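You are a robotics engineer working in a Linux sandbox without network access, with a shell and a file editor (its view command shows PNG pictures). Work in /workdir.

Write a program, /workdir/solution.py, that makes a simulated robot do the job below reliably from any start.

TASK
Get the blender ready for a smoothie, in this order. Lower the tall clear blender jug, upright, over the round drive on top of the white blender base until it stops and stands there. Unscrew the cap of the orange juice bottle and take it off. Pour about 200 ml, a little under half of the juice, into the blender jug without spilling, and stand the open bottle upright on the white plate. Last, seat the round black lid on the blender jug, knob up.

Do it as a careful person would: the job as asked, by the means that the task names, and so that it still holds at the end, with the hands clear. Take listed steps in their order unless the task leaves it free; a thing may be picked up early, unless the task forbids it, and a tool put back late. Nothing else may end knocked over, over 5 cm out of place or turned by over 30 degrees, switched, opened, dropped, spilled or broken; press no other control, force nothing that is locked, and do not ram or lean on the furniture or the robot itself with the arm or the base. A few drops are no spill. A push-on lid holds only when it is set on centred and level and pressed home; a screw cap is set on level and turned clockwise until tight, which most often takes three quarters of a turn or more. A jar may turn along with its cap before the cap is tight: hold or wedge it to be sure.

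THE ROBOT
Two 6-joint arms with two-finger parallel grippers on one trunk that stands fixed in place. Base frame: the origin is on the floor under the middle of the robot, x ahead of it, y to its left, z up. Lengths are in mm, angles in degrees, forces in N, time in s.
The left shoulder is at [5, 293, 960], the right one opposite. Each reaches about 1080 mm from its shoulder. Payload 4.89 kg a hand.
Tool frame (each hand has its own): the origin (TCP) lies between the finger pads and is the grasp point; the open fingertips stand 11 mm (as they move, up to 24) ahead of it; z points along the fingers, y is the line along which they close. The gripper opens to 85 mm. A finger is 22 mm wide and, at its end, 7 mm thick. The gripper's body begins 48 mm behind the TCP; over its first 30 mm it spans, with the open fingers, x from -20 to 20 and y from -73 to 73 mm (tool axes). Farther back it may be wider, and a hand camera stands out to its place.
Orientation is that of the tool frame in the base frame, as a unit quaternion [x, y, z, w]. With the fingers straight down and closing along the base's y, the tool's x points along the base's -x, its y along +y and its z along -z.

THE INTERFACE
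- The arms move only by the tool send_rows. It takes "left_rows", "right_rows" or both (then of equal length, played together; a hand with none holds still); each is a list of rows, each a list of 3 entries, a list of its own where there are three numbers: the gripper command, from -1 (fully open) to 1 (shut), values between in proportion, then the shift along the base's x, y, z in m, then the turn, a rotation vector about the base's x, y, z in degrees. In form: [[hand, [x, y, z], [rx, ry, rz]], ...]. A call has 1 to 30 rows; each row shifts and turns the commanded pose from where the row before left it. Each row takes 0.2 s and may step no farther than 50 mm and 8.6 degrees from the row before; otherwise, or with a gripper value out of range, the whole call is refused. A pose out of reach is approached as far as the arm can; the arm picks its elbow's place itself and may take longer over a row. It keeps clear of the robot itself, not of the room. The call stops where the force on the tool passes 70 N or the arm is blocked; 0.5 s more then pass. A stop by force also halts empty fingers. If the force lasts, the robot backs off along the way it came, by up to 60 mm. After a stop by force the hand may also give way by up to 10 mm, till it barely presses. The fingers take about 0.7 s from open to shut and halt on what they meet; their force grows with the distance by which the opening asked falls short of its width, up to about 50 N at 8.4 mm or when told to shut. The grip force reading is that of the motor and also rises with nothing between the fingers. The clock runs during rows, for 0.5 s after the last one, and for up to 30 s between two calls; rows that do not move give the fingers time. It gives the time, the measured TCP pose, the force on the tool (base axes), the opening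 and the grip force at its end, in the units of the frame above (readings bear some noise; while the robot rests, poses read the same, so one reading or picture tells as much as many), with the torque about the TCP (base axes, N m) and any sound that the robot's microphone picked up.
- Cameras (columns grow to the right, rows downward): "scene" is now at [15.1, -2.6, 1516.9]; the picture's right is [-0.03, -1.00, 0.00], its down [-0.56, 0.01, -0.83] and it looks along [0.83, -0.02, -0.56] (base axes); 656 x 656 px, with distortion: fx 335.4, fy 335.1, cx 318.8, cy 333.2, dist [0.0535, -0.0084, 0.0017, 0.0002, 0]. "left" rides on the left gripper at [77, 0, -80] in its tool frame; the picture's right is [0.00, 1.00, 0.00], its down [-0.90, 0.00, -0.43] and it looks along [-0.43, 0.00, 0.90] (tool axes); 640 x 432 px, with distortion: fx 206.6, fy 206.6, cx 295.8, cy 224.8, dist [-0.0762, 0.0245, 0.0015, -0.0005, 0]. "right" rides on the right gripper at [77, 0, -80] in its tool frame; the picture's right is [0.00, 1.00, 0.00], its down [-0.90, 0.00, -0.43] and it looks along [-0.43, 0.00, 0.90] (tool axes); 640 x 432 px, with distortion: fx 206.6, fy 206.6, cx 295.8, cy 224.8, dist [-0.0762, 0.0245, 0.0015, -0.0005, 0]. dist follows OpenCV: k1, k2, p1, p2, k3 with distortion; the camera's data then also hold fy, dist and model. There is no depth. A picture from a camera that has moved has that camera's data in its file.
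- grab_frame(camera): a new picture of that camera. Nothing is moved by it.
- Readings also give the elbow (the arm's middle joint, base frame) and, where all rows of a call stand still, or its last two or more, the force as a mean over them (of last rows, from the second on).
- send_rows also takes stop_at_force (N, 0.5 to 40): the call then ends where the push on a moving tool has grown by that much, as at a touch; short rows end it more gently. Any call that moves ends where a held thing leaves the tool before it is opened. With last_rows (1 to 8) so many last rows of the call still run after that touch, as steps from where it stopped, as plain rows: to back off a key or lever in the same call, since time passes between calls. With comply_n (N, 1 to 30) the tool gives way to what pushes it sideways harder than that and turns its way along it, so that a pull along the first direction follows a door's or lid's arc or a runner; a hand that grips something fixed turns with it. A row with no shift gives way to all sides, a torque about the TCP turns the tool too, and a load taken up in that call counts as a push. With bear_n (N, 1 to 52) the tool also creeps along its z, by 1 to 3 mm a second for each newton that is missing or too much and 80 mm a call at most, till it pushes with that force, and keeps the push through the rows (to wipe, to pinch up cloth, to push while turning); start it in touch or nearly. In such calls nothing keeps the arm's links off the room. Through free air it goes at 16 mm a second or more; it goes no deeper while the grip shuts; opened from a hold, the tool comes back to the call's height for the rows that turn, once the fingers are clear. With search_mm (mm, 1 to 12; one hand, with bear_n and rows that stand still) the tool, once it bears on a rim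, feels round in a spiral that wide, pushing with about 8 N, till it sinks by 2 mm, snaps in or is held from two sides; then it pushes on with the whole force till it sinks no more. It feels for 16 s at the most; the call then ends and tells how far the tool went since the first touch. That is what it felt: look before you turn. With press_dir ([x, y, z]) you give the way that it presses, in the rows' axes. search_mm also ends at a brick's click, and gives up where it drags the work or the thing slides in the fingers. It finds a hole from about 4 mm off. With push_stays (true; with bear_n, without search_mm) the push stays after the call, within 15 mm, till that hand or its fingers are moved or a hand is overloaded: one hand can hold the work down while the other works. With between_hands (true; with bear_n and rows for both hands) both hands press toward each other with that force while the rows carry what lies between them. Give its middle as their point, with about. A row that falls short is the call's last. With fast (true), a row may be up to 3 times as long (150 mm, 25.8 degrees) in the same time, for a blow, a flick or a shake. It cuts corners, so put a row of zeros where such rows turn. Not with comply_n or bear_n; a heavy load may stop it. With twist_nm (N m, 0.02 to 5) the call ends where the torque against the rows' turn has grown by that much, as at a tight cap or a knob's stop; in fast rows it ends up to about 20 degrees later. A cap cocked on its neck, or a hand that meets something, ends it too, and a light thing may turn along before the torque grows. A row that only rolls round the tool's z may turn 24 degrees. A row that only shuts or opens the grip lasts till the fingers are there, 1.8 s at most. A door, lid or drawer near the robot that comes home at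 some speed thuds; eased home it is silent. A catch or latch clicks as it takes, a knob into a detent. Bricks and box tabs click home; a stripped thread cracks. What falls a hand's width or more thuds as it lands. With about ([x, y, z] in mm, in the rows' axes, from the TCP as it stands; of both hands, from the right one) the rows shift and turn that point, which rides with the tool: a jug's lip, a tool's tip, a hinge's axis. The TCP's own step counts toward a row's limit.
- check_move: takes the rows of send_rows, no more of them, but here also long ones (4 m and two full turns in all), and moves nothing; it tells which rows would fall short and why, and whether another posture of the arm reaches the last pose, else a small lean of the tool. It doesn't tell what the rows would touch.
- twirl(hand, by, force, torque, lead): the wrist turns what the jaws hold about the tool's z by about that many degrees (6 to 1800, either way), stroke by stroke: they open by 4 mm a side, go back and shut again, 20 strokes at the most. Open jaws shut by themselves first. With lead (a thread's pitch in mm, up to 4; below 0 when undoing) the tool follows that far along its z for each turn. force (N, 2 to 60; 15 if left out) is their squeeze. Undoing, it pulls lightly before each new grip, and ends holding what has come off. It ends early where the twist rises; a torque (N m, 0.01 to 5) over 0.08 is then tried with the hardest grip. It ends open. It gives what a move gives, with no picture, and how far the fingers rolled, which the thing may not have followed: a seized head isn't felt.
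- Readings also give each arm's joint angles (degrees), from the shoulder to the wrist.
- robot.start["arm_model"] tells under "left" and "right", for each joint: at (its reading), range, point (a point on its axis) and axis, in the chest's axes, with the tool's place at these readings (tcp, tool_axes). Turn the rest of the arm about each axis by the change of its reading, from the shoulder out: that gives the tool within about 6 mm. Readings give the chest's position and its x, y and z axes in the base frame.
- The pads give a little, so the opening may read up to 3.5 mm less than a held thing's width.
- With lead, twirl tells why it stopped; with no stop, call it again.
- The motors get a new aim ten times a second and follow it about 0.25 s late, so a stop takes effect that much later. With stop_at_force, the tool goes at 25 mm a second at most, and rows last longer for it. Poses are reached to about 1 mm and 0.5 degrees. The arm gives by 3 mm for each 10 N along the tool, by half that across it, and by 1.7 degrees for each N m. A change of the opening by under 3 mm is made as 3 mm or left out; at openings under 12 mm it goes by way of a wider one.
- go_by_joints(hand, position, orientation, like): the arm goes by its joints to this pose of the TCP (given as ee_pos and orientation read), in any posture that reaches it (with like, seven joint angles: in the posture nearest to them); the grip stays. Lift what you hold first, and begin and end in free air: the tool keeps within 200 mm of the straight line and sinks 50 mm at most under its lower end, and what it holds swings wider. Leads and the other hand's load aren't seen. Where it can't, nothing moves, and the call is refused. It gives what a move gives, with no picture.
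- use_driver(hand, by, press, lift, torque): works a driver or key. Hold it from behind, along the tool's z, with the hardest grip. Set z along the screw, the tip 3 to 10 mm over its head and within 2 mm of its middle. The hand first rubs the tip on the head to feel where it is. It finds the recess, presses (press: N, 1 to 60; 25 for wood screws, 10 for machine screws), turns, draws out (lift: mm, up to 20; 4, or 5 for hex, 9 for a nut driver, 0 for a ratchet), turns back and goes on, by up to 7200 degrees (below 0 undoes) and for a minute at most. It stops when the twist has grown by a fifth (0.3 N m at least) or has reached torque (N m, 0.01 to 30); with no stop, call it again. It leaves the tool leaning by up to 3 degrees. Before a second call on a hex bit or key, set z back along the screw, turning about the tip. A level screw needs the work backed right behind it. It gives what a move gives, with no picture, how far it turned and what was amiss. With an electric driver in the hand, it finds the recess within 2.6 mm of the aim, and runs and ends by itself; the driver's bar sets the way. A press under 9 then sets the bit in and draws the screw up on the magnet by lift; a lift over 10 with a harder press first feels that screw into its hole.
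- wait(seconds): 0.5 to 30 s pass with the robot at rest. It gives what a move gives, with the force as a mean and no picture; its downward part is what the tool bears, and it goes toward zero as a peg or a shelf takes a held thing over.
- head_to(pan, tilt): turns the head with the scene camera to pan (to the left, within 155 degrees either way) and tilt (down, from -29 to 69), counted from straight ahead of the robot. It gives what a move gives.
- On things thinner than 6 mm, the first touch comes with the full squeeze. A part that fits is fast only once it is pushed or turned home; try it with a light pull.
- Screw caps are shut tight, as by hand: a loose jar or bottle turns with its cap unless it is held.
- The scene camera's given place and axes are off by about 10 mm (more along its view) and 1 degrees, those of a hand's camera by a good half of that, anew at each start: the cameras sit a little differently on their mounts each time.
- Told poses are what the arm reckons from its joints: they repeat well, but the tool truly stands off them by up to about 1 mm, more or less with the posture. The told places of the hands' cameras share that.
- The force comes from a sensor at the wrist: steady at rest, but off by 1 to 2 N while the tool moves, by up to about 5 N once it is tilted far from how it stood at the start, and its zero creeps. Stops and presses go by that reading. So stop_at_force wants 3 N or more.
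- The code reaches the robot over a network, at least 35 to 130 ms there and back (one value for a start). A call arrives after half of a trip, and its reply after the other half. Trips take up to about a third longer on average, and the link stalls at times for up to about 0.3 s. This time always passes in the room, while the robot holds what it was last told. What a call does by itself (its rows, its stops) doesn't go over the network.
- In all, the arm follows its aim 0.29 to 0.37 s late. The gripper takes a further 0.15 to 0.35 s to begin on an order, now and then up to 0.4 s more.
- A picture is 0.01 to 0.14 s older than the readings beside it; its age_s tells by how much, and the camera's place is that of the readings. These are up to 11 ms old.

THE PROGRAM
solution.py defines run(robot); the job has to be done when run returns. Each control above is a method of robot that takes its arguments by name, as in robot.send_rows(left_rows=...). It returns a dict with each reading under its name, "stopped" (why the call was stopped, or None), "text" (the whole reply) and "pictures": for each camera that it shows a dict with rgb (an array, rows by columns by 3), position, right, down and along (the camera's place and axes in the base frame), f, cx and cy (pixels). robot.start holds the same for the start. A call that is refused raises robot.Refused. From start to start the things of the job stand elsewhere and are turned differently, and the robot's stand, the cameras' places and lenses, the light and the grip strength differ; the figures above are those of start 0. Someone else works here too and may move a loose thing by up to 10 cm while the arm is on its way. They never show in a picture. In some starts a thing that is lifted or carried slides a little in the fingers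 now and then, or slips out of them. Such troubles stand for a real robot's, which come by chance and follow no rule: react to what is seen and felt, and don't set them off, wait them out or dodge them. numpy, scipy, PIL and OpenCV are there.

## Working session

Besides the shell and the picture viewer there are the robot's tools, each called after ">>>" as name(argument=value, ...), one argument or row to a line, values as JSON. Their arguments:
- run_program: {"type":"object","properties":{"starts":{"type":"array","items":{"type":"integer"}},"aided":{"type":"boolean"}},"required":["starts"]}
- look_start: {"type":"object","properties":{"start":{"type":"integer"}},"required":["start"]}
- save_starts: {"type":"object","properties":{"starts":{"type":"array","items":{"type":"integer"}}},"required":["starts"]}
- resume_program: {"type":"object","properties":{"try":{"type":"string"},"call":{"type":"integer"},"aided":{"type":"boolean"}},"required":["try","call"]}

Start 0 reads:
time: 0.0
left_ee_pos: [359.8, 143.8, 1345.3]
left_orientation: [0.0, 1.0, 0.0, 0.0]
left_force: [0.0, 0.0, 0.0]
left_torque: [0.0, 0.0, 0.0]
left_finger_gap: 85.1
left_grip_force: 0.1
left_joint angles: [23.5, -6.6, 0.0, 65.0, 58.4, 90.0, 23.4]
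left_elbow: [12.9, 433.1, 1381.9]
right_ee_pos: [328.3, -206.7, 1346.5]
right_orientation: [0.0, 1.0, 0.0, 0.001]
right_force: [0.0, 0.0, 0.0]
right_torque: [0.0, 0.0, 0.0]
right_finger_gap: 85.1
right_grip_force: 0.0
right_joint angles: [15.5, -15.1, 0.0, 71.3, 56.3, 90.0, 15.5]
right_elbow: [-48.8, -443.1, 1370.0]
chest position: [-0.0, -0.1, 960.1]
chest axes: [[1.0, 0.0, 0.0], [0.0, 1.0, 0.0], [0.0, 0.0, 1.0]]
head pan, tilt: [-1.5, 34.0]
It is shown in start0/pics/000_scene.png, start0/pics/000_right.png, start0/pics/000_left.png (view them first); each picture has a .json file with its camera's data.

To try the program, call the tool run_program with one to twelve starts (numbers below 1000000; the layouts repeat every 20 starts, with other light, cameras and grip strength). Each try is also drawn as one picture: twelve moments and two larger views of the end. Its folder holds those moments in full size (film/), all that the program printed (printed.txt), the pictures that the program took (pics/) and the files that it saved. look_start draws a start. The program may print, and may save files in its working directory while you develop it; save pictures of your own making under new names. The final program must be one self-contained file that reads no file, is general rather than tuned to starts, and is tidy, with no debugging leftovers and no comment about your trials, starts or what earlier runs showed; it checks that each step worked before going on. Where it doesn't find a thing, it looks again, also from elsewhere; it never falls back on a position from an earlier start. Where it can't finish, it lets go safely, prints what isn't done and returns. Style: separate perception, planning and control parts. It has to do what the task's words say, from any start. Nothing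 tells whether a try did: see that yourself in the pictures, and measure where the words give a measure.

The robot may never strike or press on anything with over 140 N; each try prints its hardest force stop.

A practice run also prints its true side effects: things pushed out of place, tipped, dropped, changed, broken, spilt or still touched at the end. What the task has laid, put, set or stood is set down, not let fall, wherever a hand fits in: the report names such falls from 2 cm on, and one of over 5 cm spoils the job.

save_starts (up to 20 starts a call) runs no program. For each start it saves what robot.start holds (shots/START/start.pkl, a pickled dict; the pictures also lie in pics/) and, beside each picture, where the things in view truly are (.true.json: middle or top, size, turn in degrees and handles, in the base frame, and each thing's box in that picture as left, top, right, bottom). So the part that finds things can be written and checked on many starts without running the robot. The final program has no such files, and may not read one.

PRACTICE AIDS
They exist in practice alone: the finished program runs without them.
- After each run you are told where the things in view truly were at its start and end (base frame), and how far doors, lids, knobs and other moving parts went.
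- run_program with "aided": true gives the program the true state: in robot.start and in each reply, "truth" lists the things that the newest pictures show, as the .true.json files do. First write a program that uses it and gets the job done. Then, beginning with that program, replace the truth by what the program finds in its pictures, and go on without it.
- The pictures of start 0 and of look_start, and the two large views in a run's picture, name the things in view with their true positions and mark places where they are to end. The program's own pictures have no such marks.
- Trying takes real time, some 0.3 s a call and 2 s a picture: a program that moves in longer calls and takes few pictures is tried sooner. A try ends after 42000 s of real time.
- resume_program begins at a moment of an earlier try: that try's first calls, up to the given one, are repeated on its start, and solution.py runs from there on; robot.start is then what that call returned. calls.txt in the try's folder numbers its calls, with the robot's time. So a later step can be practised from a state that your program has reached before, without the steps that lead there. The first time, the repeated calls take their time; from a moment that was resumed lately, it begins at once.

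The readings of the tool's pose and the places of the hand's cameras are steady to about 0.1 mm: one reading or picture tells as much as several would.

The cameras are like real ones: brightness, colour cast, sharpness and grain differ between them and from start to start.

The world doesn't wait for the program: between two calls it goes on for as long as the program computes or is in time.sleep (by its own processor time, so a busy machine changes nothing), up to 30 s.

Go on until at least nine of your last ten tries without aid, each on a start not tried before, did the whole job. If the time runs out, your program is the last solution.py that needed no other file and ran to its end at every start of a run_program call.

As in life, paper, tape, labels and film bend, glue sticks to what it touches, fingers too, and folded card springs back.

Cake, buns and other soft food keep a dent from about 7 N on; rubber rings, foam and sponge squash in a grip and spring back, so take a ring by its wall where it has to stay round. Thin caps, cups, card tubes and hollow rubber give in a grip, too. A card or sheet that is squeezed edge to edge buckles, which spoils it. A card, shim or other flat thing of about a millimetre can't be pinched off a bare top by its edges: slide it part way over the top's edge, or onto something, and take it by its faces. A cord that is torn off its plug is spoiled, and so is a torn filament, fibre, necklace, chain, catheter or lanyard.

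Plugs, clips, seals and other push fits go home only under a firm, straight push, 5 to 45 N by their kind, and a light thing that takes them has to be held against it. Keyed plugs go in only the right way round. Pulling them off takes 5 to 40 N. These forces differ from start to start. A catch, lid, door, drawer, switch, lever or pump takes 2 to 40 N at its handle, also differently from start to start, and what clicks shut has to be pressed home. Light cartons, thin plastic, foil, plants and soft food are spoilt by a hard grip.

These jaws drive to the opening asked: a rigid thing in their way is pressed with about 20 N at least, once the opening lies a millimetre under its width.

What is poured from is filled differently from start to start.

```bash
cd /workdir; ls -laR . | head -50; cat start0/pics/*.json; nproc; free -g; python3 -V; pip list 2>/dev/null | head -80
```

```text
.:
total 16
drwxr-xr-x  4 agent agent 4096 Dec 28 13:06 .
drwxr-xr-x 22 root  root  4096 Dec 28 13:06 ..
drwxr-xr-x  2 agent agent 4096 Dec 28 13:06 pics
drwxr-xr-x  3 agent agent 4096 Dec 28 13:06 start0

./pics:
total 8
drwxr-xr-x 2 agent agent 4096 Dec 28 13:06 .
drwxr-xr-x 4 agent agent 4096 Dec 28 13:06 ..

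./start0:
total 12
drwxr-xr-x 3 agent agent 4096 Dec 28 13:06 .
drwxr-xr-x 4 agent agent 4096 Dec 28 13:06 ..
drwxr-xr-x 2 agent agent 4096 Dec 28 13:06 pics

./start0/pics:
total 1240
drwxr-xr-x 2 agent agent   4096 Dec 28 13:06 .
drwxr-xr-x 3 agent agent   4096 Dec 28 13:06 ..
-rw-r--r-- 1 agent agent    271 Jan  1  1970 000_left.json
-rw-r--r-- 1 agent agent 385898 Jan  1  1970 000_left.png
-rw-r--r-- 1 agent agent    273 Jan  1  1970 000_right.json
-rw-r--r-- 1 agent agent 345510 Jan  1  1970 000_right.png
-rw-r--r-- 1 agent agent    273 Jan  1  1970 000_scene.json
-rw-r--r-- 1 agent agent 510998 Jan  1  1970 000_scene.png
{"position": [283.1, 143.0, 1426.5], "right": [-0.0008, 1.0, 0.0009], "down": [0.9035, 0.0003, 0.4286], "along": [0.4286, 0.0011, -0.9035], "f": 206.6, "cx": 295.8, "cy": 224.8, "fy": 206.6, "dist": [-0.0762, 0.0245, 0.0015, -0.0005, 0], "model": "radial", "age_s": 0.11}{"position": [251.9, -206.1, 1425.8], "right": [-0.0006, 1.0, 0.0002], "down": [0.9022, 0.0006, 0.4313], "along": [0.4313, 0.0004, -0.9022], "f": 206.6, "cx": 295.8, "cy": 224.8, "fy": 206.6, "dist": [-0.0762, 0.0245, 0.0015, -0.0005, 0], "model": "radial", "age_s": 0.097}{"position": [15.1, -2.6, 1516.9], "right": [-0.0255, -0.9997, 0.0], "down": [-0.5595, 0.0142, -0.8287], "along": [0.8284, -0.0211, -0.5597], "f": 335.4, "cx": 318.8, "cy": 333.2, "fy": 335.1, "dist": [0.0535, -0.0084, 0.0017, 0.0002, 0], "model": "radial", "age_s": 0.112}2
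               total        used        free      shared  buff/cache   available
Mem:               3           0           3           0           0           3
Swap:              0           0           0
Python 3.13.15
```

View /workdir/start0/pics/000_scene.png

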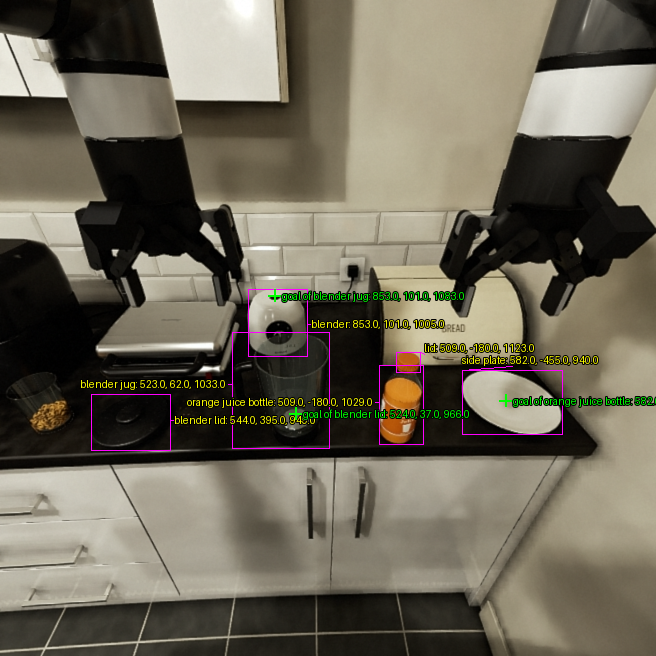

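View /workdir/start0/pics/000_right.png

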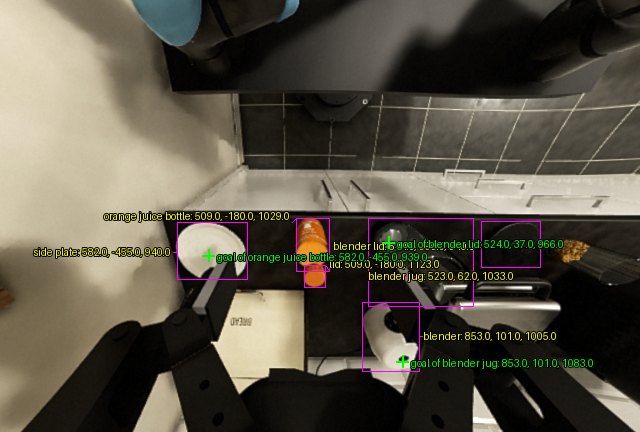

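View /workdir/start0/pics/000_left.png

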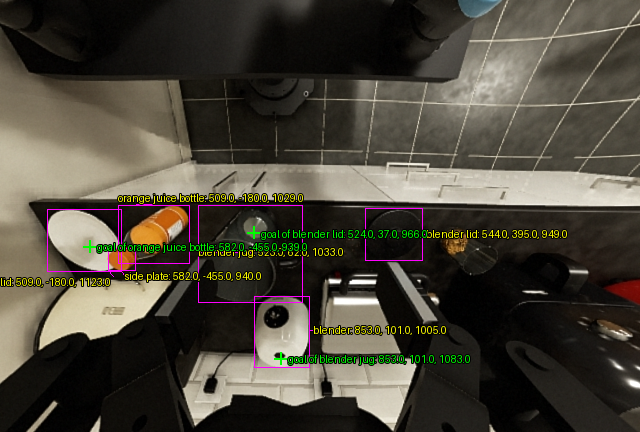

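>>> save_starts(
  starts=[0,1,2,3,4,5,6,7,8,9,10,11,12,13,14,15,16,17,18,19],
)

```text
shots/0: start.pkl, pics/000_scene.true.json, pics/000_right.true.json, pics/000_left.true.json
shots/1: start.pkl, pics/000_scene.true.json, pics/000_right.true.json, pics/000_left.true.json
shots/2: start.pkl, pics/000_scene.true.json, pics/000_right.true.json, pics/000_left.true.json
shots/3: start.pkl, pics/000_scene.true.json, pics/000_right.true.json, pics/000_left.true.json
shots/4: start.pkl, pics/000_scene.true.json, pics/000_right.true.json, pics/000_left.true.json
shots/5: start.pkl, pics/000_scene.true.json, pics/000_right.true.json, pics/000_left.true.json
shots/6: start.pkl, pics/000_scene.true.json, pics/000_right.true.json, pics/000_left.true.json
shots/7: start.pkl, pics/000_scene.true.json, pics/000_right.true.json, pics/000_left.true.json
shots/8: start.pkl, pics/000_scene.true.json, pics/000_right.true.json, pics/000_left.true.json
shots/9: start.pkl, pics/000_scene.true.json, pics/000_right.true.json, pics/000_left.true.json
start 10: the simulator could not run this start; take another
shots/11: start.pkl, pics/000_scene.true.json, pics/000_right.true.json, pics/000_left.true.json
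shots/12: start.pkl, pics/000_scene.true.json, pics/000_right.true.json, pics/000_left.true.json
shots/13: start.pkl, pics/000_scene.true.json, pics/000_right.true.json, pics/000_left.true.json
shots/14: start.pkl, pics/000_scene.true.json, pics/000_right.true.json, pics/000_left.true.json
shots/15: start.pkl, pics/000_scene.true.json, pics/000_right.true.json, pics/000_left.true.json
shots/16: start.pkl, pics/000_scene.true.json, pics/000_right.true.json, pics/000_left.true.json
shots/17: start.pkl, pics/000_scene.true.json, pics/000_right.true.json, pics/000_left.true.json
shots/18: start.pkl, pics/000_scene.true.json, pics/000_right.true.json, pics/000_left.true.json
shots/19: start.pkl, pics/000_scene.true.json, pics/000_right.true.json, pics/000_left.true.json
```

```bash
cd /workdir; ls -R shots/0; cat shots/0/pics/000_scene.true.json; echo; python3 -c "
import pickle
d=pickle.load(open('shots/0/start.pkl','rb'))
for k,v in d.items():
    if k=='pictures':
        for c,p in v.items(): print(c,{a:(b if a!='rgb' else b.shape) for a,b in p.items()})
    else: print(k,repr(v))
"; python3 -m pip list 2>/dev/null; python3 -c "import cv2,scipy,numpy;print(cv2.__version__,scipy.__version__,numpy.__version__)"; which gcc g++ cc
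```

```text
shots/0:
pics
start.pkl

shots/0/pics:
000_left.json
000_left.png
000_left.true.json
000_right.json
000_right.png
000_right.true.json
000_scene.json
000_scene.png
000_scene.true.json
{"time_s": 0.0, "things": [{"name": "blender jug", "centre": [523.0, 62.0, 1033.0], "size": [190.0, 136.0, 205.0], "yaw": 92.0, "tilt": 0, "foot_top_z": [930.0, 1135.0], "handles": [[520.0, 145.0, 1057.0]], "box": [232, 332, 329, 448]}, {"name": "blender", "centre": [853.0, 101.0, 1005.0], "size": [170.0, 170.0, 150.0], "yaw": -81.0, "tilt": 0, "foot_top_z": [930.0, 1080.0], "box": [248, 289, 307, 356]}, {"name": "orange juice bottle", "centre": [509.0, -180.0, 1029.0], "size": [72.0, 72.0, 198.0], "yaw": -76.0, "tilt": 0, "foot_top_z": [930.0, 1128.0], "box": [379, 365, 423, 444]}, {"name": "side plate", "centre": [582.0, -455.0, 940.0], "size": [200.0, 197.0, 20.0], "yaw": 169.0, "tilt": 0, "foot_top_z": [930.0, 950.0], "box": [462, 370, 562, 434]}, {"name": "blender lid", "centre": [544.0, 395.0, 949.0], "size": [148.0, 144.0, 39.0], "yaw": 156.0, "tilt": 0, "foot_top_z": [930.0, 969.0], "handles": [[544.0, 395.0, 963.0]], "box": [91, 394, 170, 450]}, {"name": "lid", "centre": [509.0, -180.0, 1123.0], "size": [40.0, 40.0, 16.0], "yaw": -77.0, "tilt": 0, "foot_top_z": [1115.0, 1131.0], "box": [396, 352, 420, 372]}]}
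stopped None
text 'time: 0.0\nleft_ee_pos: [359.8, 143.8, 1345.3]\nleft_orientation: [0.0, 1.0, 0.0, 0.0]\nleft_force: [0.0, 0.0, 0.0]\nleft_torque: [0.0, 0.0, 0.0]\nleft_finger_gap: 85.1\nleft_grip_force: 0.1\nleft_joint angles: [23.5, -6.6, 0.0, 65.0, 58.4, 90.0, 23.4]\nleft_elbow: [12.9, 433.1, 1381.9]\nright_ee_pos: [328.3, -206.7, 1346.5]\nright_orientation: [0.0, 1.0, 0.0, 0.001]\nright_force: [0.0, 0.0, 0.0]\nright_torque: [0.0, 0.0, 0.0]\nright_finger_gap: 85.1\nright_grip_force: 0.0\nright_joint angles: [15.5, -15.1, 0.0, 71.3, 56.3, 90.0, 15.5]\nright_elbow: [-48.8, -443.1, 1370.0]\nchest position: [-0.0, -0.1, 960.1]\nchest axes: [[1.0, 0.0, 0.0], [0.0, 1.0, 0.0], [0.0, 0.0, 1.0]]\nhead pan, tilt: [-1.5, 34.0]'
time 0.0
left_ee_pos [359.8, 143.8, 1345.3]
left_orientation [0.0, 1.0, 0.0, 0.0]
left_force [0.0, 0.0, 0.0]
left_torque [0.0, 0.0, 0.0]
left_finger_gap 85.1
left_grip_force 0.1
left_joint angles [23.5, -6.6, 0.0, 65.0, 58.4, 90.0, 23.4]
left_elbow [12.9, 433.1, 1381.9]
right_ee_pos [328.3, -206.7, 1346.5]
right_orientation [0.0, 1.0, 0.0, 0.001]
right_force [0.0, 0.0, 0.0]
right_torque [0.0, 0.0, 0.0]
right_finger_gap 85.1
right_grip_force 0.0
right_joint angles [15.5, -15.1, 0.0, 71.3, 56.3, 90.0, 15.5]
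right_elbow [-48.8, -443.1, 1370.0]
chest position [-0.0, -0.1, 960.1]
chest axes [[1.0, 0.0, 0.0], [0.0, 1.0, 0.0], [0.0, 0.0, 1.0]]
head pan, tilt [-1.5, 34.0]
scene {'position': array([  15.1,   -2.6, 1516.9]), 'right': array([-0.0255, -0.9997,  0.    ]), 'down': array([-0.5595,  0.0142, -0.8287]), 'along': array([ 0.8284, -0.0211, -0.5597]), 'f': 335.4, 'cx': 318.8, 'cy': 333.2, 'fy': 335.1, 'dist': array([ 0.0535, -0.0084,  0.0017,  0.0002,  0.    ]), 'model': 'radial', 'age_s': 0.112, 'rgb': (656, 656, 3)}
right {'position': array([ 251.9, -206.1, 1425.8]), 'right': array([-6.e-04,  1.e+00,  2.e-04]), 'down': array([9.022e-01, 6.000e-04, 4.313e-01]), 'along': array([ 4.313e-01,  4.000e-04, -9.022e-01]), 'f': 206.6, 'cx': 295.8, 'cy': 224.8, 'fy': 206.6, 'dist': array([-0.0762,  0.0245,  0.0015, -0.0005,  0.    ]), 'model': 'radial', 'age_s': 0.097, 'rgb': (432, 640, 3)}
left {'position': array([ 283.1,  143. , 1426.5]), 'right': array([-8.e-04,  1.e+00,  9.e-04]), 'down': array([9.035e-01, 3.000e-04, 4.286e-01]), 'along': array([ 0.4286,  0.0011, -0.9035]), 'f': 206.6, 'cx': 295.8, 'cy': 224.8, 'fy': 206.6, 'dist': array([-0.0762,  0.0245,  0.0015, -0.0005,  0.    ]), 'model': 'radial', 'age_s': 0.11, 'rgb': (432, 640, 3)}
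arm_model {'left': {'at': [23.45, -6.58, 0.0, 65.01, 58.37, 90.02, 23.44], 'range': [[-170.0, 170.0], [-95.0, 112.0], [0.0, 0.0], [2.0, 164.0], [-66.0, 273.0], [-170.0, 170.0], [-175.0, 175.0]], 'point': [[60.0, 420.0, 0.0], [5.1, 293.4, 0.0], [5.1, 293.4, 0.0], [12.5, 433.0, 422.2], [318.9, 300.0, 627.4], [268.4, 183.5, 627.4], [360.0, 143.8, 527.3]], 'axis': [[0.0, 0.0, -1.0], [0.398, 0.9174, 0.0], [0.0, 0.0, 0.0], [0.398, 0.9174, 0.0], [-0.398, -0.9174, 0.0], [0.9174, -0.398, -0.001], [0.0008, -0.0008, 1.0]], 'slides': [False, False, False, False, False, False, False], 'tcp': [359.9, 143.9, 385.3], 'tool_axes': [[-1.0, 0.0002, 0.0008], [0.0002, 1.0, 0.0008], [-0.0008, 0.0008, -1.0]]}, 'right': {'at': [15.47, -15.1, 0.0, 71.31, 56.33, 90.01, 15.51], 'range': [[-170.0, 170.0], [-95.0, 112.0], [0.0, 0.0], [2.0, 164.0], [-66.0, 273.0], [-170.0, 170.0], [-175.0, 175.0]], 'point': [[60.0, -420.0, 0.0], [23.2, -287.0, 0.0], [23.2, -287.0, 0.0], [-48.6, -442.8, 410.3], [265.4, -355.9, 628.3], [231.5, -233.5, 628.3], [328.1, -206.8, 528.6]], 'axis': [[0.0, 0.0, 1.0], [-0.2667, 0.9638, 0.0], [0.0, 0.0, 0.0], [-0.2667, 0.9638, 0.0], [0.2667, -0.9638, 0.0], [-0.9638, -0.2667, -0.0021], [0.002, 0.0004, -1.0]], 'slides': [False, False, False, False, False, False, False], 'tcp': [328.4, -206.7, 386.5], 'tool_axes': [[-1.0, 0.0008, -0.002], [0.0008, 1.0, 0.0004], [0.002, 0.0004, -1.0]]}}
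4.12.0 1.16.1 2.3.5which: no gcc in (/usr/local/sbin:/usr/local/bin:/usr/sbin:/usr/bin:/sbin:/bin)
which: no g++ in (/usr/local/sbin:/usr/local/bin:/usr/sbin:/usr/bin:/sbin:/bin)
which: no cc in (/usr/local/sbin:/usr/local/bin:/usr/sbin:/usr/bin:/sbin:/bin)
```

```bash
cd /workdir; mkdir -p dev view; cat > dev/list.py <<'E'
import json,glob,pickle,os
for s in range(20):
    p=f'shots/{s}/start.pkl'
    if not os.path.exists(p): continue
    d=pickle.load(open(p,'rb'))
    th={}
    for c in ['scene','left','right']:
        for t in json.load(open(f'shots/{s}/pics/000_{c}.true.json'))['things']:
            th.setdefault(t['name'],t)
    print('==',s,d['left_ee_pos'],d['right_ee_pos'],d['chest position'],d['head pan, tilt'], d['pictures']['scene']['position'], d['pictures']['scene']['rgb'].shape, d['pictures']['scene']['f'],d['pictures']['left']['f'])
    for n in sorted(th):
        t=th[n]; print('   %-22s'%n,t['centre'],t['size'],t['yaw'],t['foot_top_z'],t.get('handles',''))
E
python3 dev/list.py
python3 - <<'E'
import cv2,os,numpy as np
ims=[]
for s in range(20):
    p=f'/workdir/shots/{s}/pics/000_scene.png'
    if os.path.exists(p):
        im=cv2.imread(p); cv2.putText(im,str(s),(10,40),0,1.3,(0,255,255),3); ims.append(im)
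ims.append(ims[0]*0)
for k in range(0,20,4):
    a=ims[k:k+4]
    cv2.imwrite(f'/workdir/view/scenes{k//4}.png',np.vstack([np.hstack(a[:2]),np.hstack(a[2:])]))
E
```

```text
== 0 [359.8, 143.8, 1345.3] [328.3, -206.7, 1346.5] [-0.0, -0.1, 960.1] [-1.5, 34.0] [  15.1   -2.6 1516.9] (656, 656, 3) 335.4 206.6
   blender                [853.0, 101.0, 1005.0] [170.0, 170.0, 150.0] -81.0 [930.0, 1080.0] 
   blender jug            [523.0, 62.0, 1033.0] [190.0, 136.0, 205.0] 92.0 [930.0, 1135.0] [[520.0, 145.0, 1057.0]]
   blender lid            [544.0, 395.0, 949.0] [148.0, 144.0, 39.0] 156.0 [930.0, 969.0] [[544.0, 395.0, 963.0]]
   lid                    [509.0, -180.0, 1123.0] [40.0, 40.0, 16.0] -77.0 [1115.0, 1131.0] 
   orange juice bottle    [509.0, -180.0, 1029.0] [72.0, 72.0, 198.0] -76.0 [930.0, 1128.0] 
   side plate             [582.0, -455.0, 940.0] [200.0, 197.0, 20.0] 169.0 [930.0, 950.0] 
== 1 [348.1, 171.7, 1382.6] [350.4, -166.9, 1345.6] [0.0, 0.2, 960.1] [1.7, 41.3] [   9.4    2.8 1504.4] (656, 656, 3) 304.1 206.6
   blender                [770.0, -20.0, 1005.0] [170.0, 170.0, 150.0] -90.0 [930.0, 1080.0] 
   blender jug            [578.0, 99.0, 1033.0] [190.0, 136.0, 205.0] 84.0 [930.0, 1135.0] [[587.0, 182.0, 1057.0]]
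   blender lid            [541.0, 410.0, 949.0] [148.0, 144.0, 39.0] -113.0 [930.0, 969.0] [[541.0, 410.0, 963.0]]
   lid                    [539.0, -70.0, 1123.0] [40.0, 40.0, 16.0] -109.0 [1115.0, 1131.0] 
   orange juice bottle    [539.0, -70.0, 1029.0] [72.0, 72.0, 198.0] -109.0 [930.0, 1128.0] 
   side plate             [557.0, -381.0, 940.0] [200.0, 197.0, 20.0] 80.0 [930.0, 950.0] 
== 2 [429.2, 200.6, 1346.6] [383.5, -281.9, 1345.8] [-0.1, 0.1, 960.0] [1.4, 42.3] [   8.5    2.2 1502.8] (656, 656, 3) 280.2 206.6
   blender                [815.0, -14.0, 1005.0] [170.0, 170.0, 150.0] -74.0 [930.0, 1080.0] 
   blender jug            [596.0, 136.0, 1033.0] [190.0, 136.0, 205.0] -2.0 [930.0, 1135.0] [[679.0, 133.0, 1057.0]]
   blender lid            [589.0, 369.0, 949.0] [148.0, 144.0, 39.0] -18.0 [930.0, 969.0] [[589.0, 369.0, 963.0]]
   lid                    [595.0, -5.0, 1123.0] [40.0, 40.0, 16.0] -85.0 [1115.0, 1131.0] 
   orange juice bottle    [595.0, -5.0, 1029.0] [72.0, 72.0, 198.0] -85.0 [930.0, 1128.0] 
   side plate             [648.0, -330.0, 940.0] [200.0, 197.0, 20.0] 2.0 [930.0, 950.0] 
== 3 [401.4, 252.5, 1346.1] [383.1, -282.1, 1345.7] [0.1, 0.1, 960.1] [0.7, 40.0] [1.0600e+01 1.1000e+00 1.5066e+03] (656, 656, 3) 317.4 206.6
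   blender                [820.0, -20.0, 1005.0] [170.0, 170.0, 150.0] -90.0 [930.0, 1080.0] 
   blender jug            [609.0, 146.0, 1033.0] [190.0, 136.0, 205.0] -114.0 [930.0, 1135.0] [[575.0, 70.0, 1057.0]]
   blender lid            [597.0, 391.0, 949.0] [148.0, 144.0, 39.0] 65.0 [930.0, 969.0] [[597.0, 391.0, 963.0]]
   lid                    [612.0, -45.0, 1123.0] [40.0, 40.0, 16.0] 109.0 [1115.0, 1131.0] 
   orange juice bottle    [612.0, -45.0, 1029.0] [72.0, 72.0, 198.0] 109.0 [930.0, 1128.0] 
   side plate             [615.0, -368.0, 940.0] [200.0, 197.0, 20.0] -82.0 [930.0, 950.0] 
== 4 [342.1, 183.3, 1346.0] [363.9, -134.1, 1371.4] [-0.0, -0.1, 959.9] [1.9, 43.3] [   7.7    3.1 1501.2] (656, 656, 3) 243.0 206.6
   blender                [884.0, 95.0, 1005.0] [170.0, 170.0, 150.0] -92.0 [930.0, 1080.0] 
   blender jug            [580.0, 145.0, 1033.0] [190.0, 136.0, 205.0] 90.0 [930.0, 1135.0] [[580.0, 228.0, 1057.0]]
   blender lid            [542.0, 421.0, 949.0] [148.0, 144.0, 39.0] 94.0 [930.0, 969.0] [[542.0, 421.0, 963.0]]
   lid                    [564.0, -41.0, 1123.0] [40.0, 40.0, 16.0] -162.0 [1115.0, 1131.0] 
   orange juice bottle    [564.0, -41.0, 1029.0] [72.0, 72.0, 198.0] -162.0 [930.0, 1128.0] 
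   side plate             [577.0, -352.0, 940.0] [200.0, 197.0, 20.0] 5.0 [930.0, 950.0] 
== 5 [350.7, 166.0, 1367.8] [377.4, -88.7, 1346.2] [-0.0, 0.1, 959.9] [-0.5, 32.4] [ 1.6200e+01 -9.0000e-01  1.5198e+03] (656, 656, 3) 337.4 206.6
   blender                [734.0, -52.0, 1005.0] [170.0, 170.0, 150.0] -93.0 [930.0, 1080.0] Traceback (most recent call last):
  File "/workdir/dev/list.py", line 12, in <module>
    t=th[n]; print('   %-22s'%n,t['centre'],t['size'],t['yaw'],t['foot_top_z'],t.get('handles',''))
                                            ~^^^^^^^^
KeyError: 'size'
```

```bash
cd /workdir; sed -i "s/t\['centre'\],t\['size'\],t\['yaw'\],t\['foot_top_z'\],t.get('handles','')/*[v for k,v in t.items() if k not in ('name','box','tilt')]/" dev/list.py; python3 dev/list.py | tail -n +36; cat shots/5/pics/000_scene.true.json
```

```text
== 5 [350.7, 166.0, 1367.8] [377.4, -88.7, 1346.2] [-0.0, 0.1, 959.9] [-0.5, 32.4] [ 1.6200e+01 -9.0000e-01  1.5198e+03] (656, 656, 3) 337.4 206.6
   blender                [734.0, -52.0, 1005.0] [170.0, 170.0, 150.0] -93.0 [930.0, 1080.0]
   blender drive          [734.0, -52.0, 1076.0] turns [0.0, 0.0, 1.0] [734.0, -52.0, 1081.0] 0.0 [0.0, 180.0]
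   blender jug            [561.0, 215.0, 1033.0] [190.0, 136.0, 205.0] 174.0 [930.0, 1135.0] [[478.0, 223.0, 1057.0]]
   blender lid            [567.0, 414.0, 949.0] [148.0, 144.0, 39.0] 174.0 [930.0, 969.0] [[567.0, 414.0, 963.0]]
   blender speed dial     [641.0, -47.0, 1015.0] [[642.0, -47.0, 1015.0]] turns [1.0, -0.05, -0.06] [653.0, -48.0, 1014.0] 0.0 [0.0, 120.0]
   lid                    [524.0, -12.0, 1123.0] [40.0, 40.0, 16.0] -167.0 [1115.0, 1131.0]
   orange juice bottle    [524.0, -12.0, 1029.0] [72.0, 72.0, 198.0] -167.0 [930.0, 1128.0]
   side plate             [563.0, -368.0, 940.0] [200.0, 197.0, 20.0] -73.0 [930.0, 950.0]
== 6 [369.3, 119.4, 1385.0] [348.0, -170.2, 1394.3] [0.0, 0.0, 960.1] [1.2, 42.7] [   8.2    1.9 1502.2] (656, 656, 3) 239.5 206.6
   blender                [770.0, -20.0, 1005.0] [170.0, 170.0, 150.0] -90.0 [930.0, 1080.0]
   blender jug            [545.0, 68.0, 1033.0] [190.0, 136.0, 205.0] -85.0 [930.0, 1135.0] [[552.0, -15.0, 1057.0]]
   blender lid            [545.0, 372.0, 949.0] [148.0, 144.0, 39.0] 131.0 [930.0, 969.0] [[545.0, 372.0, 963.0]]
   lid                    [531.0, -121.0, 1123.0] [40.0, 40.0, 16.0] 143.0 [1115.0, 1131.0]
   orange juice bottle    [531.0, -121.0, 1029.0] [72.0, 72.0, 198.0] 144.0 [930.0, 1128.0]
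   side plate             [565.0, -318.0, 940.0] [200.0, 197.0, 20.0] 94.0 [930.0, 950.0]
== 7 [371.1, 112.0, 1384.2] [331.9, -200.1, 1387.5] [-0.0, 0.1, 960.0] [-6.5, 41.6] [   8.5  -10.8 1503.9] (656, 656, 3) 292.4 206.6
   blender                [826.0, 50.0, 1005.0] [170.0, 170.0, 150.0] -80.0 [930.0, 1080.0]
   blender jug            [494.0, 86.0, 1033.0] [190.0, 136.0, 205.0] -80.0 [930.0, 1135.0] [[509.0, 5.0, 1057.0]]
   blender lid            [516.0, 347.0, 949.0] [148.0, 144.0, 39.0] -74.0 [930.0, 969.0] [[516.0, 347.0, 963.0]]
   lid                    [456.0, -249.0, 1123.0] [40.0, 40.0, 16.0] 95.0 [1115.0, 1131.0]
   orange juice bottle    [456.0, -249.0, 1029.0] [72.0, 72.0, 198.0] 95.0 [930.0, 1128.0]
   side plate             [534.0, -479.0, 940.0] [200.0, 197.0, 20.0] 15.0 [930.0, 950.0]
== 8 [375.2, 98.1, 1346.0] [361.3, -140.4, 1346.1] [0.2, 0.0, 960.0] [-3.0, 38.6] [  11.7   -5.2 1509. ] (656, 656, 3) 286.0 206.6
   blender                [720.0, -70.0, 1005.0] [170.0, 170.0, 150.0] -90.0 [930.0, 1080.0]
   blender jug            [530.0, 95.0, 1033.0] [190.0, 136.0, 205.0] 90.0 [930.0, 1135.0] [[530.0, 178.0, 1057.0]]
   blender lid            [505.0, 364.0, 949.0] [148.0, 144.0, 39.0] -136.0 [930.0, 969.0] [[505.0, 364.0, 963.0]]
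   blender speed dial     [627.0, -70.0, 1015.0] [[628.0, -70.0, 1015.0]] turns [1.0, 0.0, -0.06] [639.0, -70.0, 1014.0] 0.0 [0.0, 120.0]
   lid                    [511.0, -107.0, 1123.0] [40.0, 40.0, 16.0] 176.0 [1115.0, 1131.0]
   orange juice bottle    [511.0, -107.0, 1029.0] [72.0, 72.0, 198.0] 176.0 [930.0, 1128.0]
   side plate             [501.0, -475.0, 940.0] [200.0, 197.0, 20.0] 98.0 [930.0, 950.0]
== 9 [367.2, 123.6, 1346.0] [333.2, -198.2, 1345.9] [0.1, 0.1, 960.1] [-1.2, 37.0] [  13.    -2.2 1511.7] (656, 656, 3) 281.2 206.6
   blender                [720.0, -101.0, 1005.0] [170.0, 170.0, 150.0] -96.0 [930.0, 1080.0]
   blender jug            [512.0, 49.0, 1033.0] [190.0, 136.0, 205.0] 7.0 [930.0, 1135.0] [[594.0, 60.0, 1057.0]]
   blender lid            [501.0, 325.0, 949.0] [148.0, 144.0, 39.0] -70.0 [930.0, 969.0] [[501.0, 325.0, 963.0]]
   lid                    [460.0, -98.0, 1123.0] [40.0, 40.0, 16.0] 6.0 [1115.0, 1131.0]
   orange juice bottle    [460.0, -98.0, 1029.0] [72.0, 72.0, 198.0] 6.0 [930.0, 1128.0]
   side plate             [541.0, -390.0, 940.0] [200.0, 197.0, 20.0] -92.0 [930.0, 950.0]
== 11 [364.8, 132.1, 1345.8] [345.1, -178.1, 1345.8] [0.1, 0.1, 960.1] [-4.1, 44.7] [   6.1   -6.7 1499. ] (656, 656, 3) 240.2 206.6
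   blender                [770.0, -20.0, 1005.0] [170.0, 170.0, 150.0] -90.0 [930.0, 1080.0]
   blender jug            [565.0, 48.0, 1033.0] [190.0, 136.0, 205.0] -8.0 [930.0, 1135.0] [[647.0, 36.0, 1057.0]]
   blender lid            [536.0, 328.0, 949.0] [148.0, 144.0, 39.0] -81.0 [930.0, 969.0] [[536.0, 328.0, 963.0]]
   lid                    [535.0, -111.0, 1123.0] [40.0, 40.0, 16.0] 27.0 [1115.0, 1131.0]
   orange juice bottle    [535.0, -111.0, 1029.0] [72.0, 72.0, 198.0] 27.0 [930.0, 1128.0]
   side plate             [562.0, -354.0, 940.0] [200.0, 197.0, 20.0] -104.0 [930.0, 950.0]
== 12 [371.9, 111.0, 1346.1] [349.0, -169.8, 1375.2] [-0.1, 0.1, 960.0] [-4.5, 41.5] [   9.    -7.4 1504.1] (656, 656, 3) 261.9 206.6
   blender                [760.0, -20.0, 1005.0] [170.0, 170.0, 150.0] -82.0 [930.0, 1080.0]
   blender jug            [580.0, 95.0, 1033.0] [190.0, 136.0, 205.0] 90.0 [930.0, 1135.0] [[580.0, 178.0, 1057.0]]
   blender lid            [566.0, 365.0, 949.0] [148.0, 144.0, 39.0] 115.0 [930.0, 969.0] [[566.0, 365.0, 963.0]]
   lid                    [520.0, -237.0, 1123.0] [40.0, 40.0, 16.0] 132.0 [1115.0, 1131.0]
   orange juice bottle    [520.0, -237.0, 1029.0] [72.0, 72.0, 198.0] 132.0 [930.0, 1128.0]
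   side plate             [573.0, -478.0, 940.0] [200.0, 197.0, 20.0] -101.0 [930.0, 950.0]
== 13 [349.0, 169.1, 1399.9] [352.1, -162.4, 1346.5] [0.0, -0.1, 960.0] [-7.5, 32.3] [  15.3  -13.5 1520. ] (656, 656, 3) 316.6 206.6
   blender                [766.0, 9.0, 1005.0] [170.0, 170.0, 150.0] -101.0 [930.0, 1080.0]
   blender jug            [580.0, 95.0, 1033.0] [190.0, 136.0, 205.0] 90.0 [930.0, 1135.0] [[580.0, 178.0, 1057.0]]
   blender lid            [560.0, 275.0, 949.0] [148.0, 144.0, 39.0] 90.0 [930.0, 969.0] [[560.0, 275.0, 963.0]]
   lid                    [514.0, -62.0, 1123.0] [40.0, 40.0, 16.0] 73.0 [1115.0, 1131.0]
   orange juice bottle    [514.0, -62.0, 1029.0] [72.0, 72.0, 198.0] 73.0 [930.0, 1128.0]
   side plate             [575.0, -374.0, 940.0] [200.0, 197.0, 20.0] -112.0 [930.0, 950.0]
== 14 [335.8, 194.5, 1345.8] [374.8, -99.7, 1390.7] [0.1, -0.1, 960.0] [2.7, 46.3] [   4.7    4.2 1496.3] (656, 656, 3) 242.4 206.6
   blender                [770.0, -20.0, 1005.0] [170.0, 170.0, 150.0] -90.0 [930.0, 1080.0]
   blender jug            [561.0, 127.0, 1033.0] [190.0, 136.0, 205.0] -72.0 [930.0, 1135.0] [[587.0, 48.0, 1057.0]]
   blender lid            [557.0, 401.0, 949.0] [148.0, 144.0, 39.0] -136.0 [930.0, 969.0] [[557.0, 401.0, 963.0]]
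   lid                    [588.0, -80.0, 1123.0] [40.0, 40.0, 16.0] -123.0 [1115.0, 1131.0]
   orange juice bottle    [588.0, -80.0, 1029.0] [72.0, 72.0, 198.0] -123.0 [930.0, 1128.0]
   side plate             [577.0, -319.0, 940.0] [200.0, 197.0, 20.0] 4.0 [930.0, 950.0]
== 15 [366.0, 129.3, 1346.2] [353.6, -159.2, 1345.7] [-0.1, 0.0, 960.1] [-0.9, 39.4] [ 1.3800e+01 -1.5000e+00  1.5052e+03] (656, 656, 3) 300.4 206.6
   blender                [770.0, -20.0, 1005.0] [170.0, 170.0, 150.0] -90.0 [930.0, 1080.0]
   blender jug            [582.0, 181.0, 1033.0] [190.0, 136.0, 205.0] 85.0 [930.0, 1135.0] [[590.0, 264.0, 1057.0]]
   blender lid            [538.0, 437.0, 949.0] [148.0, 144.0, 39.0] -90.0 [930.0, 969.0] [[538.0, 437.0, 963.0]]
   lid                    [572.0, -138.0, 1123.0] [40.0, 40.0, 16.0] -19.0 [1115.0, 1131.0]
   orange juice bottle    [572.0, -138.0, 1029.0] [72.0, 72.0, 198.0] -19.0 [930.0, 1128.0]
   side plate             [589.0, -410.0, 940.0] [200.0, 197.0, 20.0] 87.0 [930.0, 950.0]
== 16 [362.5, 140.3, 1346.2] [338.2, -189.6, 1346.1] [0.1, 0.2, 959.9] [-2.1, 31.3] [  16.7   -3.8 1521.8] (656, 656, 3) 250.2 206.6
   blender                [875.0, 96.0, 1005.0] [170.0, 170.0, 150.0] 160.0 [930.0, 1080.0]
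   blender jug            [509.0, 76.0, 1033.0] [190.0, 136.0, 205.0] 4.0 [930.0, 1135.0] [[592.0, 82.0, 1057.0]]
   blender lid            [495.0, 328.0, 949.0] [148.0, 144.0, 39.0] 106.0 [930.0, 969.0] [[495.0, 328.0, 963.0]]
   lid                    [496.0, -147.0, 1123.0] [40.0, 40.0, 16.0] -126.0 [1115.0, 1131.0]
   orange juice bottle    [496.0, -147.0, 1029.0] [72.0, 72.0, 198.0] -126.0 [930.0, 1128.0]
   side plate             [512.0, -327.0, 940.0] [200.0, 197.0, 20.0] -99.0 [930.0, 950.0]
== 17 [360.2, 144.0, 1392.5] [350.8, -166.3, 1345.4] [-0.0, -0.1, 959.9] [0.9, 36.9] [  13.7    1.7 1511.4] (656, 656, 3) 284.6 206.6
   blender                [825.0, 94.0, 1005.0] [170.0, 170.0, 150.0] -86.0 [930.0, 1080.0]
   blender jug            [570.0, 81.0, 1033.0] [190.0, 136.0, 205.0] 69.0 [930.0, 1135.0] [[600.0, 158.0, 1057.0]]
   blender lid            [535.0, 346.0, 949.0] [148.0, 144.0, 39.0] -16.0 [930.0, 969.0] [[535.0, 346.0, 963.0]]
   lid                    [505.0, -131.0, 1123.0] [40.0, 40.0, 16.0] 169.0 [1115.0, 1131.0]
   orange juice bottle    [505.0, -131.0, 1029.0] [72.0, 72.0, 198.0] 169.0 [930.0, 1128.0]
   side plate             [567.0, -323.0, 940.0] [200.0, 197.0, 20.0] 84.0 [930.0, 950.0]
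== 18 [374.7, 102.7, 1346.1] [352.5, -162.9, 1379.6] [-0.0, 0.1, 960.2] [0.2, 43.5] [7.5000e+00 2.0000e-01 1.5008e+03] (656, 656, 3) 318.6 206.6
   blender                [720.0, -20.0, 1005.0] [170.0, 170.0, 150.0] -90.0 [930.0, 1080.0]
   blender jug            [503.0, 91.0, 1033.0] [190.0, 136.0, 205.0] 47.0 [930.0, 1135.0] [[560.0, 152.0, 1057.0]]
   blender lid            [507.0, 362.0, 949.0] [148.0, 144.0, 39.0] 171.0 [930.0, 969.0] [[507.0, 362.0, 963.0]]
   blender speed dial     [627.0, -20.0, 1015.0] [[628.0, -20.0, 1015.0]] turns [1.0, 0.0, -0.06] [639.0, -20.0, 1014.0] 0.0 [0.0, 120.0]
   lid                    [506.0, -124.0, 1123.0] [40.0, 40.0, 16.0] 115.0 [1115.0, 1131.0]
   orange juice bottle    [506.0, -124.0, 1029.0] [72.0, 72.0, 198.0] 115.0 [930.0, 1128.0]
   side plate             [522.0, -372.0, 940.0] [200.0, 197.0, 20.0] 96.0 [930.0, 950.0]
== 19 [419.8, 220.9, 1345.9] [383.3, -282.1, 1345.7] [0.1, 0.0, 960.1] [-1.3, 33.3] [  15.5   -2.3 1518.2] (656, 656, 3) 262.1 206.6
   blender                [814.0, -71.0, 1005.0] [170.0, 170.0, 150.0] -99.0 [930.0, 1080.0]
   blender jug            [591.0, 124.0, 1033.0] [190.0, 136.0, 205.0] 95.0 [930.0, 1135.0] [[584.0, 207.0, 1057.0]]
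   blender lid            [610.0, 366.0, 949.0] [148.0, 144.0, 39.0] -95.0 [930.0, 969.0] [[610.0, 366.0, 963.0]]
   lid                    [612.0, -63.0, 1123.0] [40.0, 40.0, 16.0] -73.0 [1115.0, 1131.0]
   orange juice bottle    [612.0, -63.0, 1029.0] [72.0, 72.0, 198.0] -73.0 [930.0, 1128.0]
   side plate             [639.0, -347.0, 940.0] [200.0, 197.0, 20.0] -10.0 [930.0, 950.0]
{"time_s": 0.0, "things": [{"name": "blender jug", "centre": [561.0, 215.0, 1033.0], "size": [190.0, 136.0, 205.0], "yaw": 174.0, "tilt": 0, "foot_top_z": [930.0, 1135.0], "handles": [[478.0, 223.0, 1057.0]], "box": [175, 321, 250, 429]}, {"name": "blender", "centre": [734.0, -52.0, 1005.0], "size": [170.0, 170.0, 150.0], "yaw": -93.0, "tilt": 0, "foot_top_z": [930.0, 1080.0], "box": [304, 315, 367, 390]}, {"name": "orange juice bottle", "centre": [524.0, -12.0, 1029.0], "size": [72.0, 72.0, 198.0], "yaw": -167.0, "tilt": 0, "foot_top_z": [930.0, 1128.0], "box": [303, 367, 339, 444]}, {"name": "side plate", "centre": [563.0, -368.0, 940.0], "size": [200.0, 197.0, 20.0], "yaw": -73.0, "tilt": 0, "foot_top_z": [930.0, 950.0], "box": [430, 385, 528, 453]}, {"name": "blender lid", "centre": [567.0, 414.0, 949.0], "size": [148.0, 144.0, 39.0], "yaw": 174.0, "tilt": 0, "foot_top_z": [930.0, 969.0], "handles": [[567.0, 414.0, 963.0]], "box": [93, 388, 169, 440]}, {"name": "lid", "centre": [524.0, -12.0, 1123.0], "size": [40.0, 40.0, 16.0], "yaw": -167.0, "tilt": 0, "foot_top_z": [1115.0, 1131.0], "box": [311, 354, 332, 373]}, {"name": "blender speed dial", "centre": [641.0, -47.0, 1015.0], "handles": [[642.0, -47.0, 1015.0]], "moves": "turns", "axis": [1.0, -0.05, -0.06], "pivot": [653.0, -48.0, 1014.0], "now": 0.0, "shut_open": [0.0, 120.0], "box": [330, 361, 343, 379]}, {"name": "blender drive",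 "centre": [734.0, -52.0, 1076.0], "moves": "turns", "axis": [0.0, 0.0, 1.0], "pivot": [734.0, -52.0, 1081.0], "now": 0.0, "shut_open": [0.0, 180.0], "box": [331, 323, 343, 329]}]}
```

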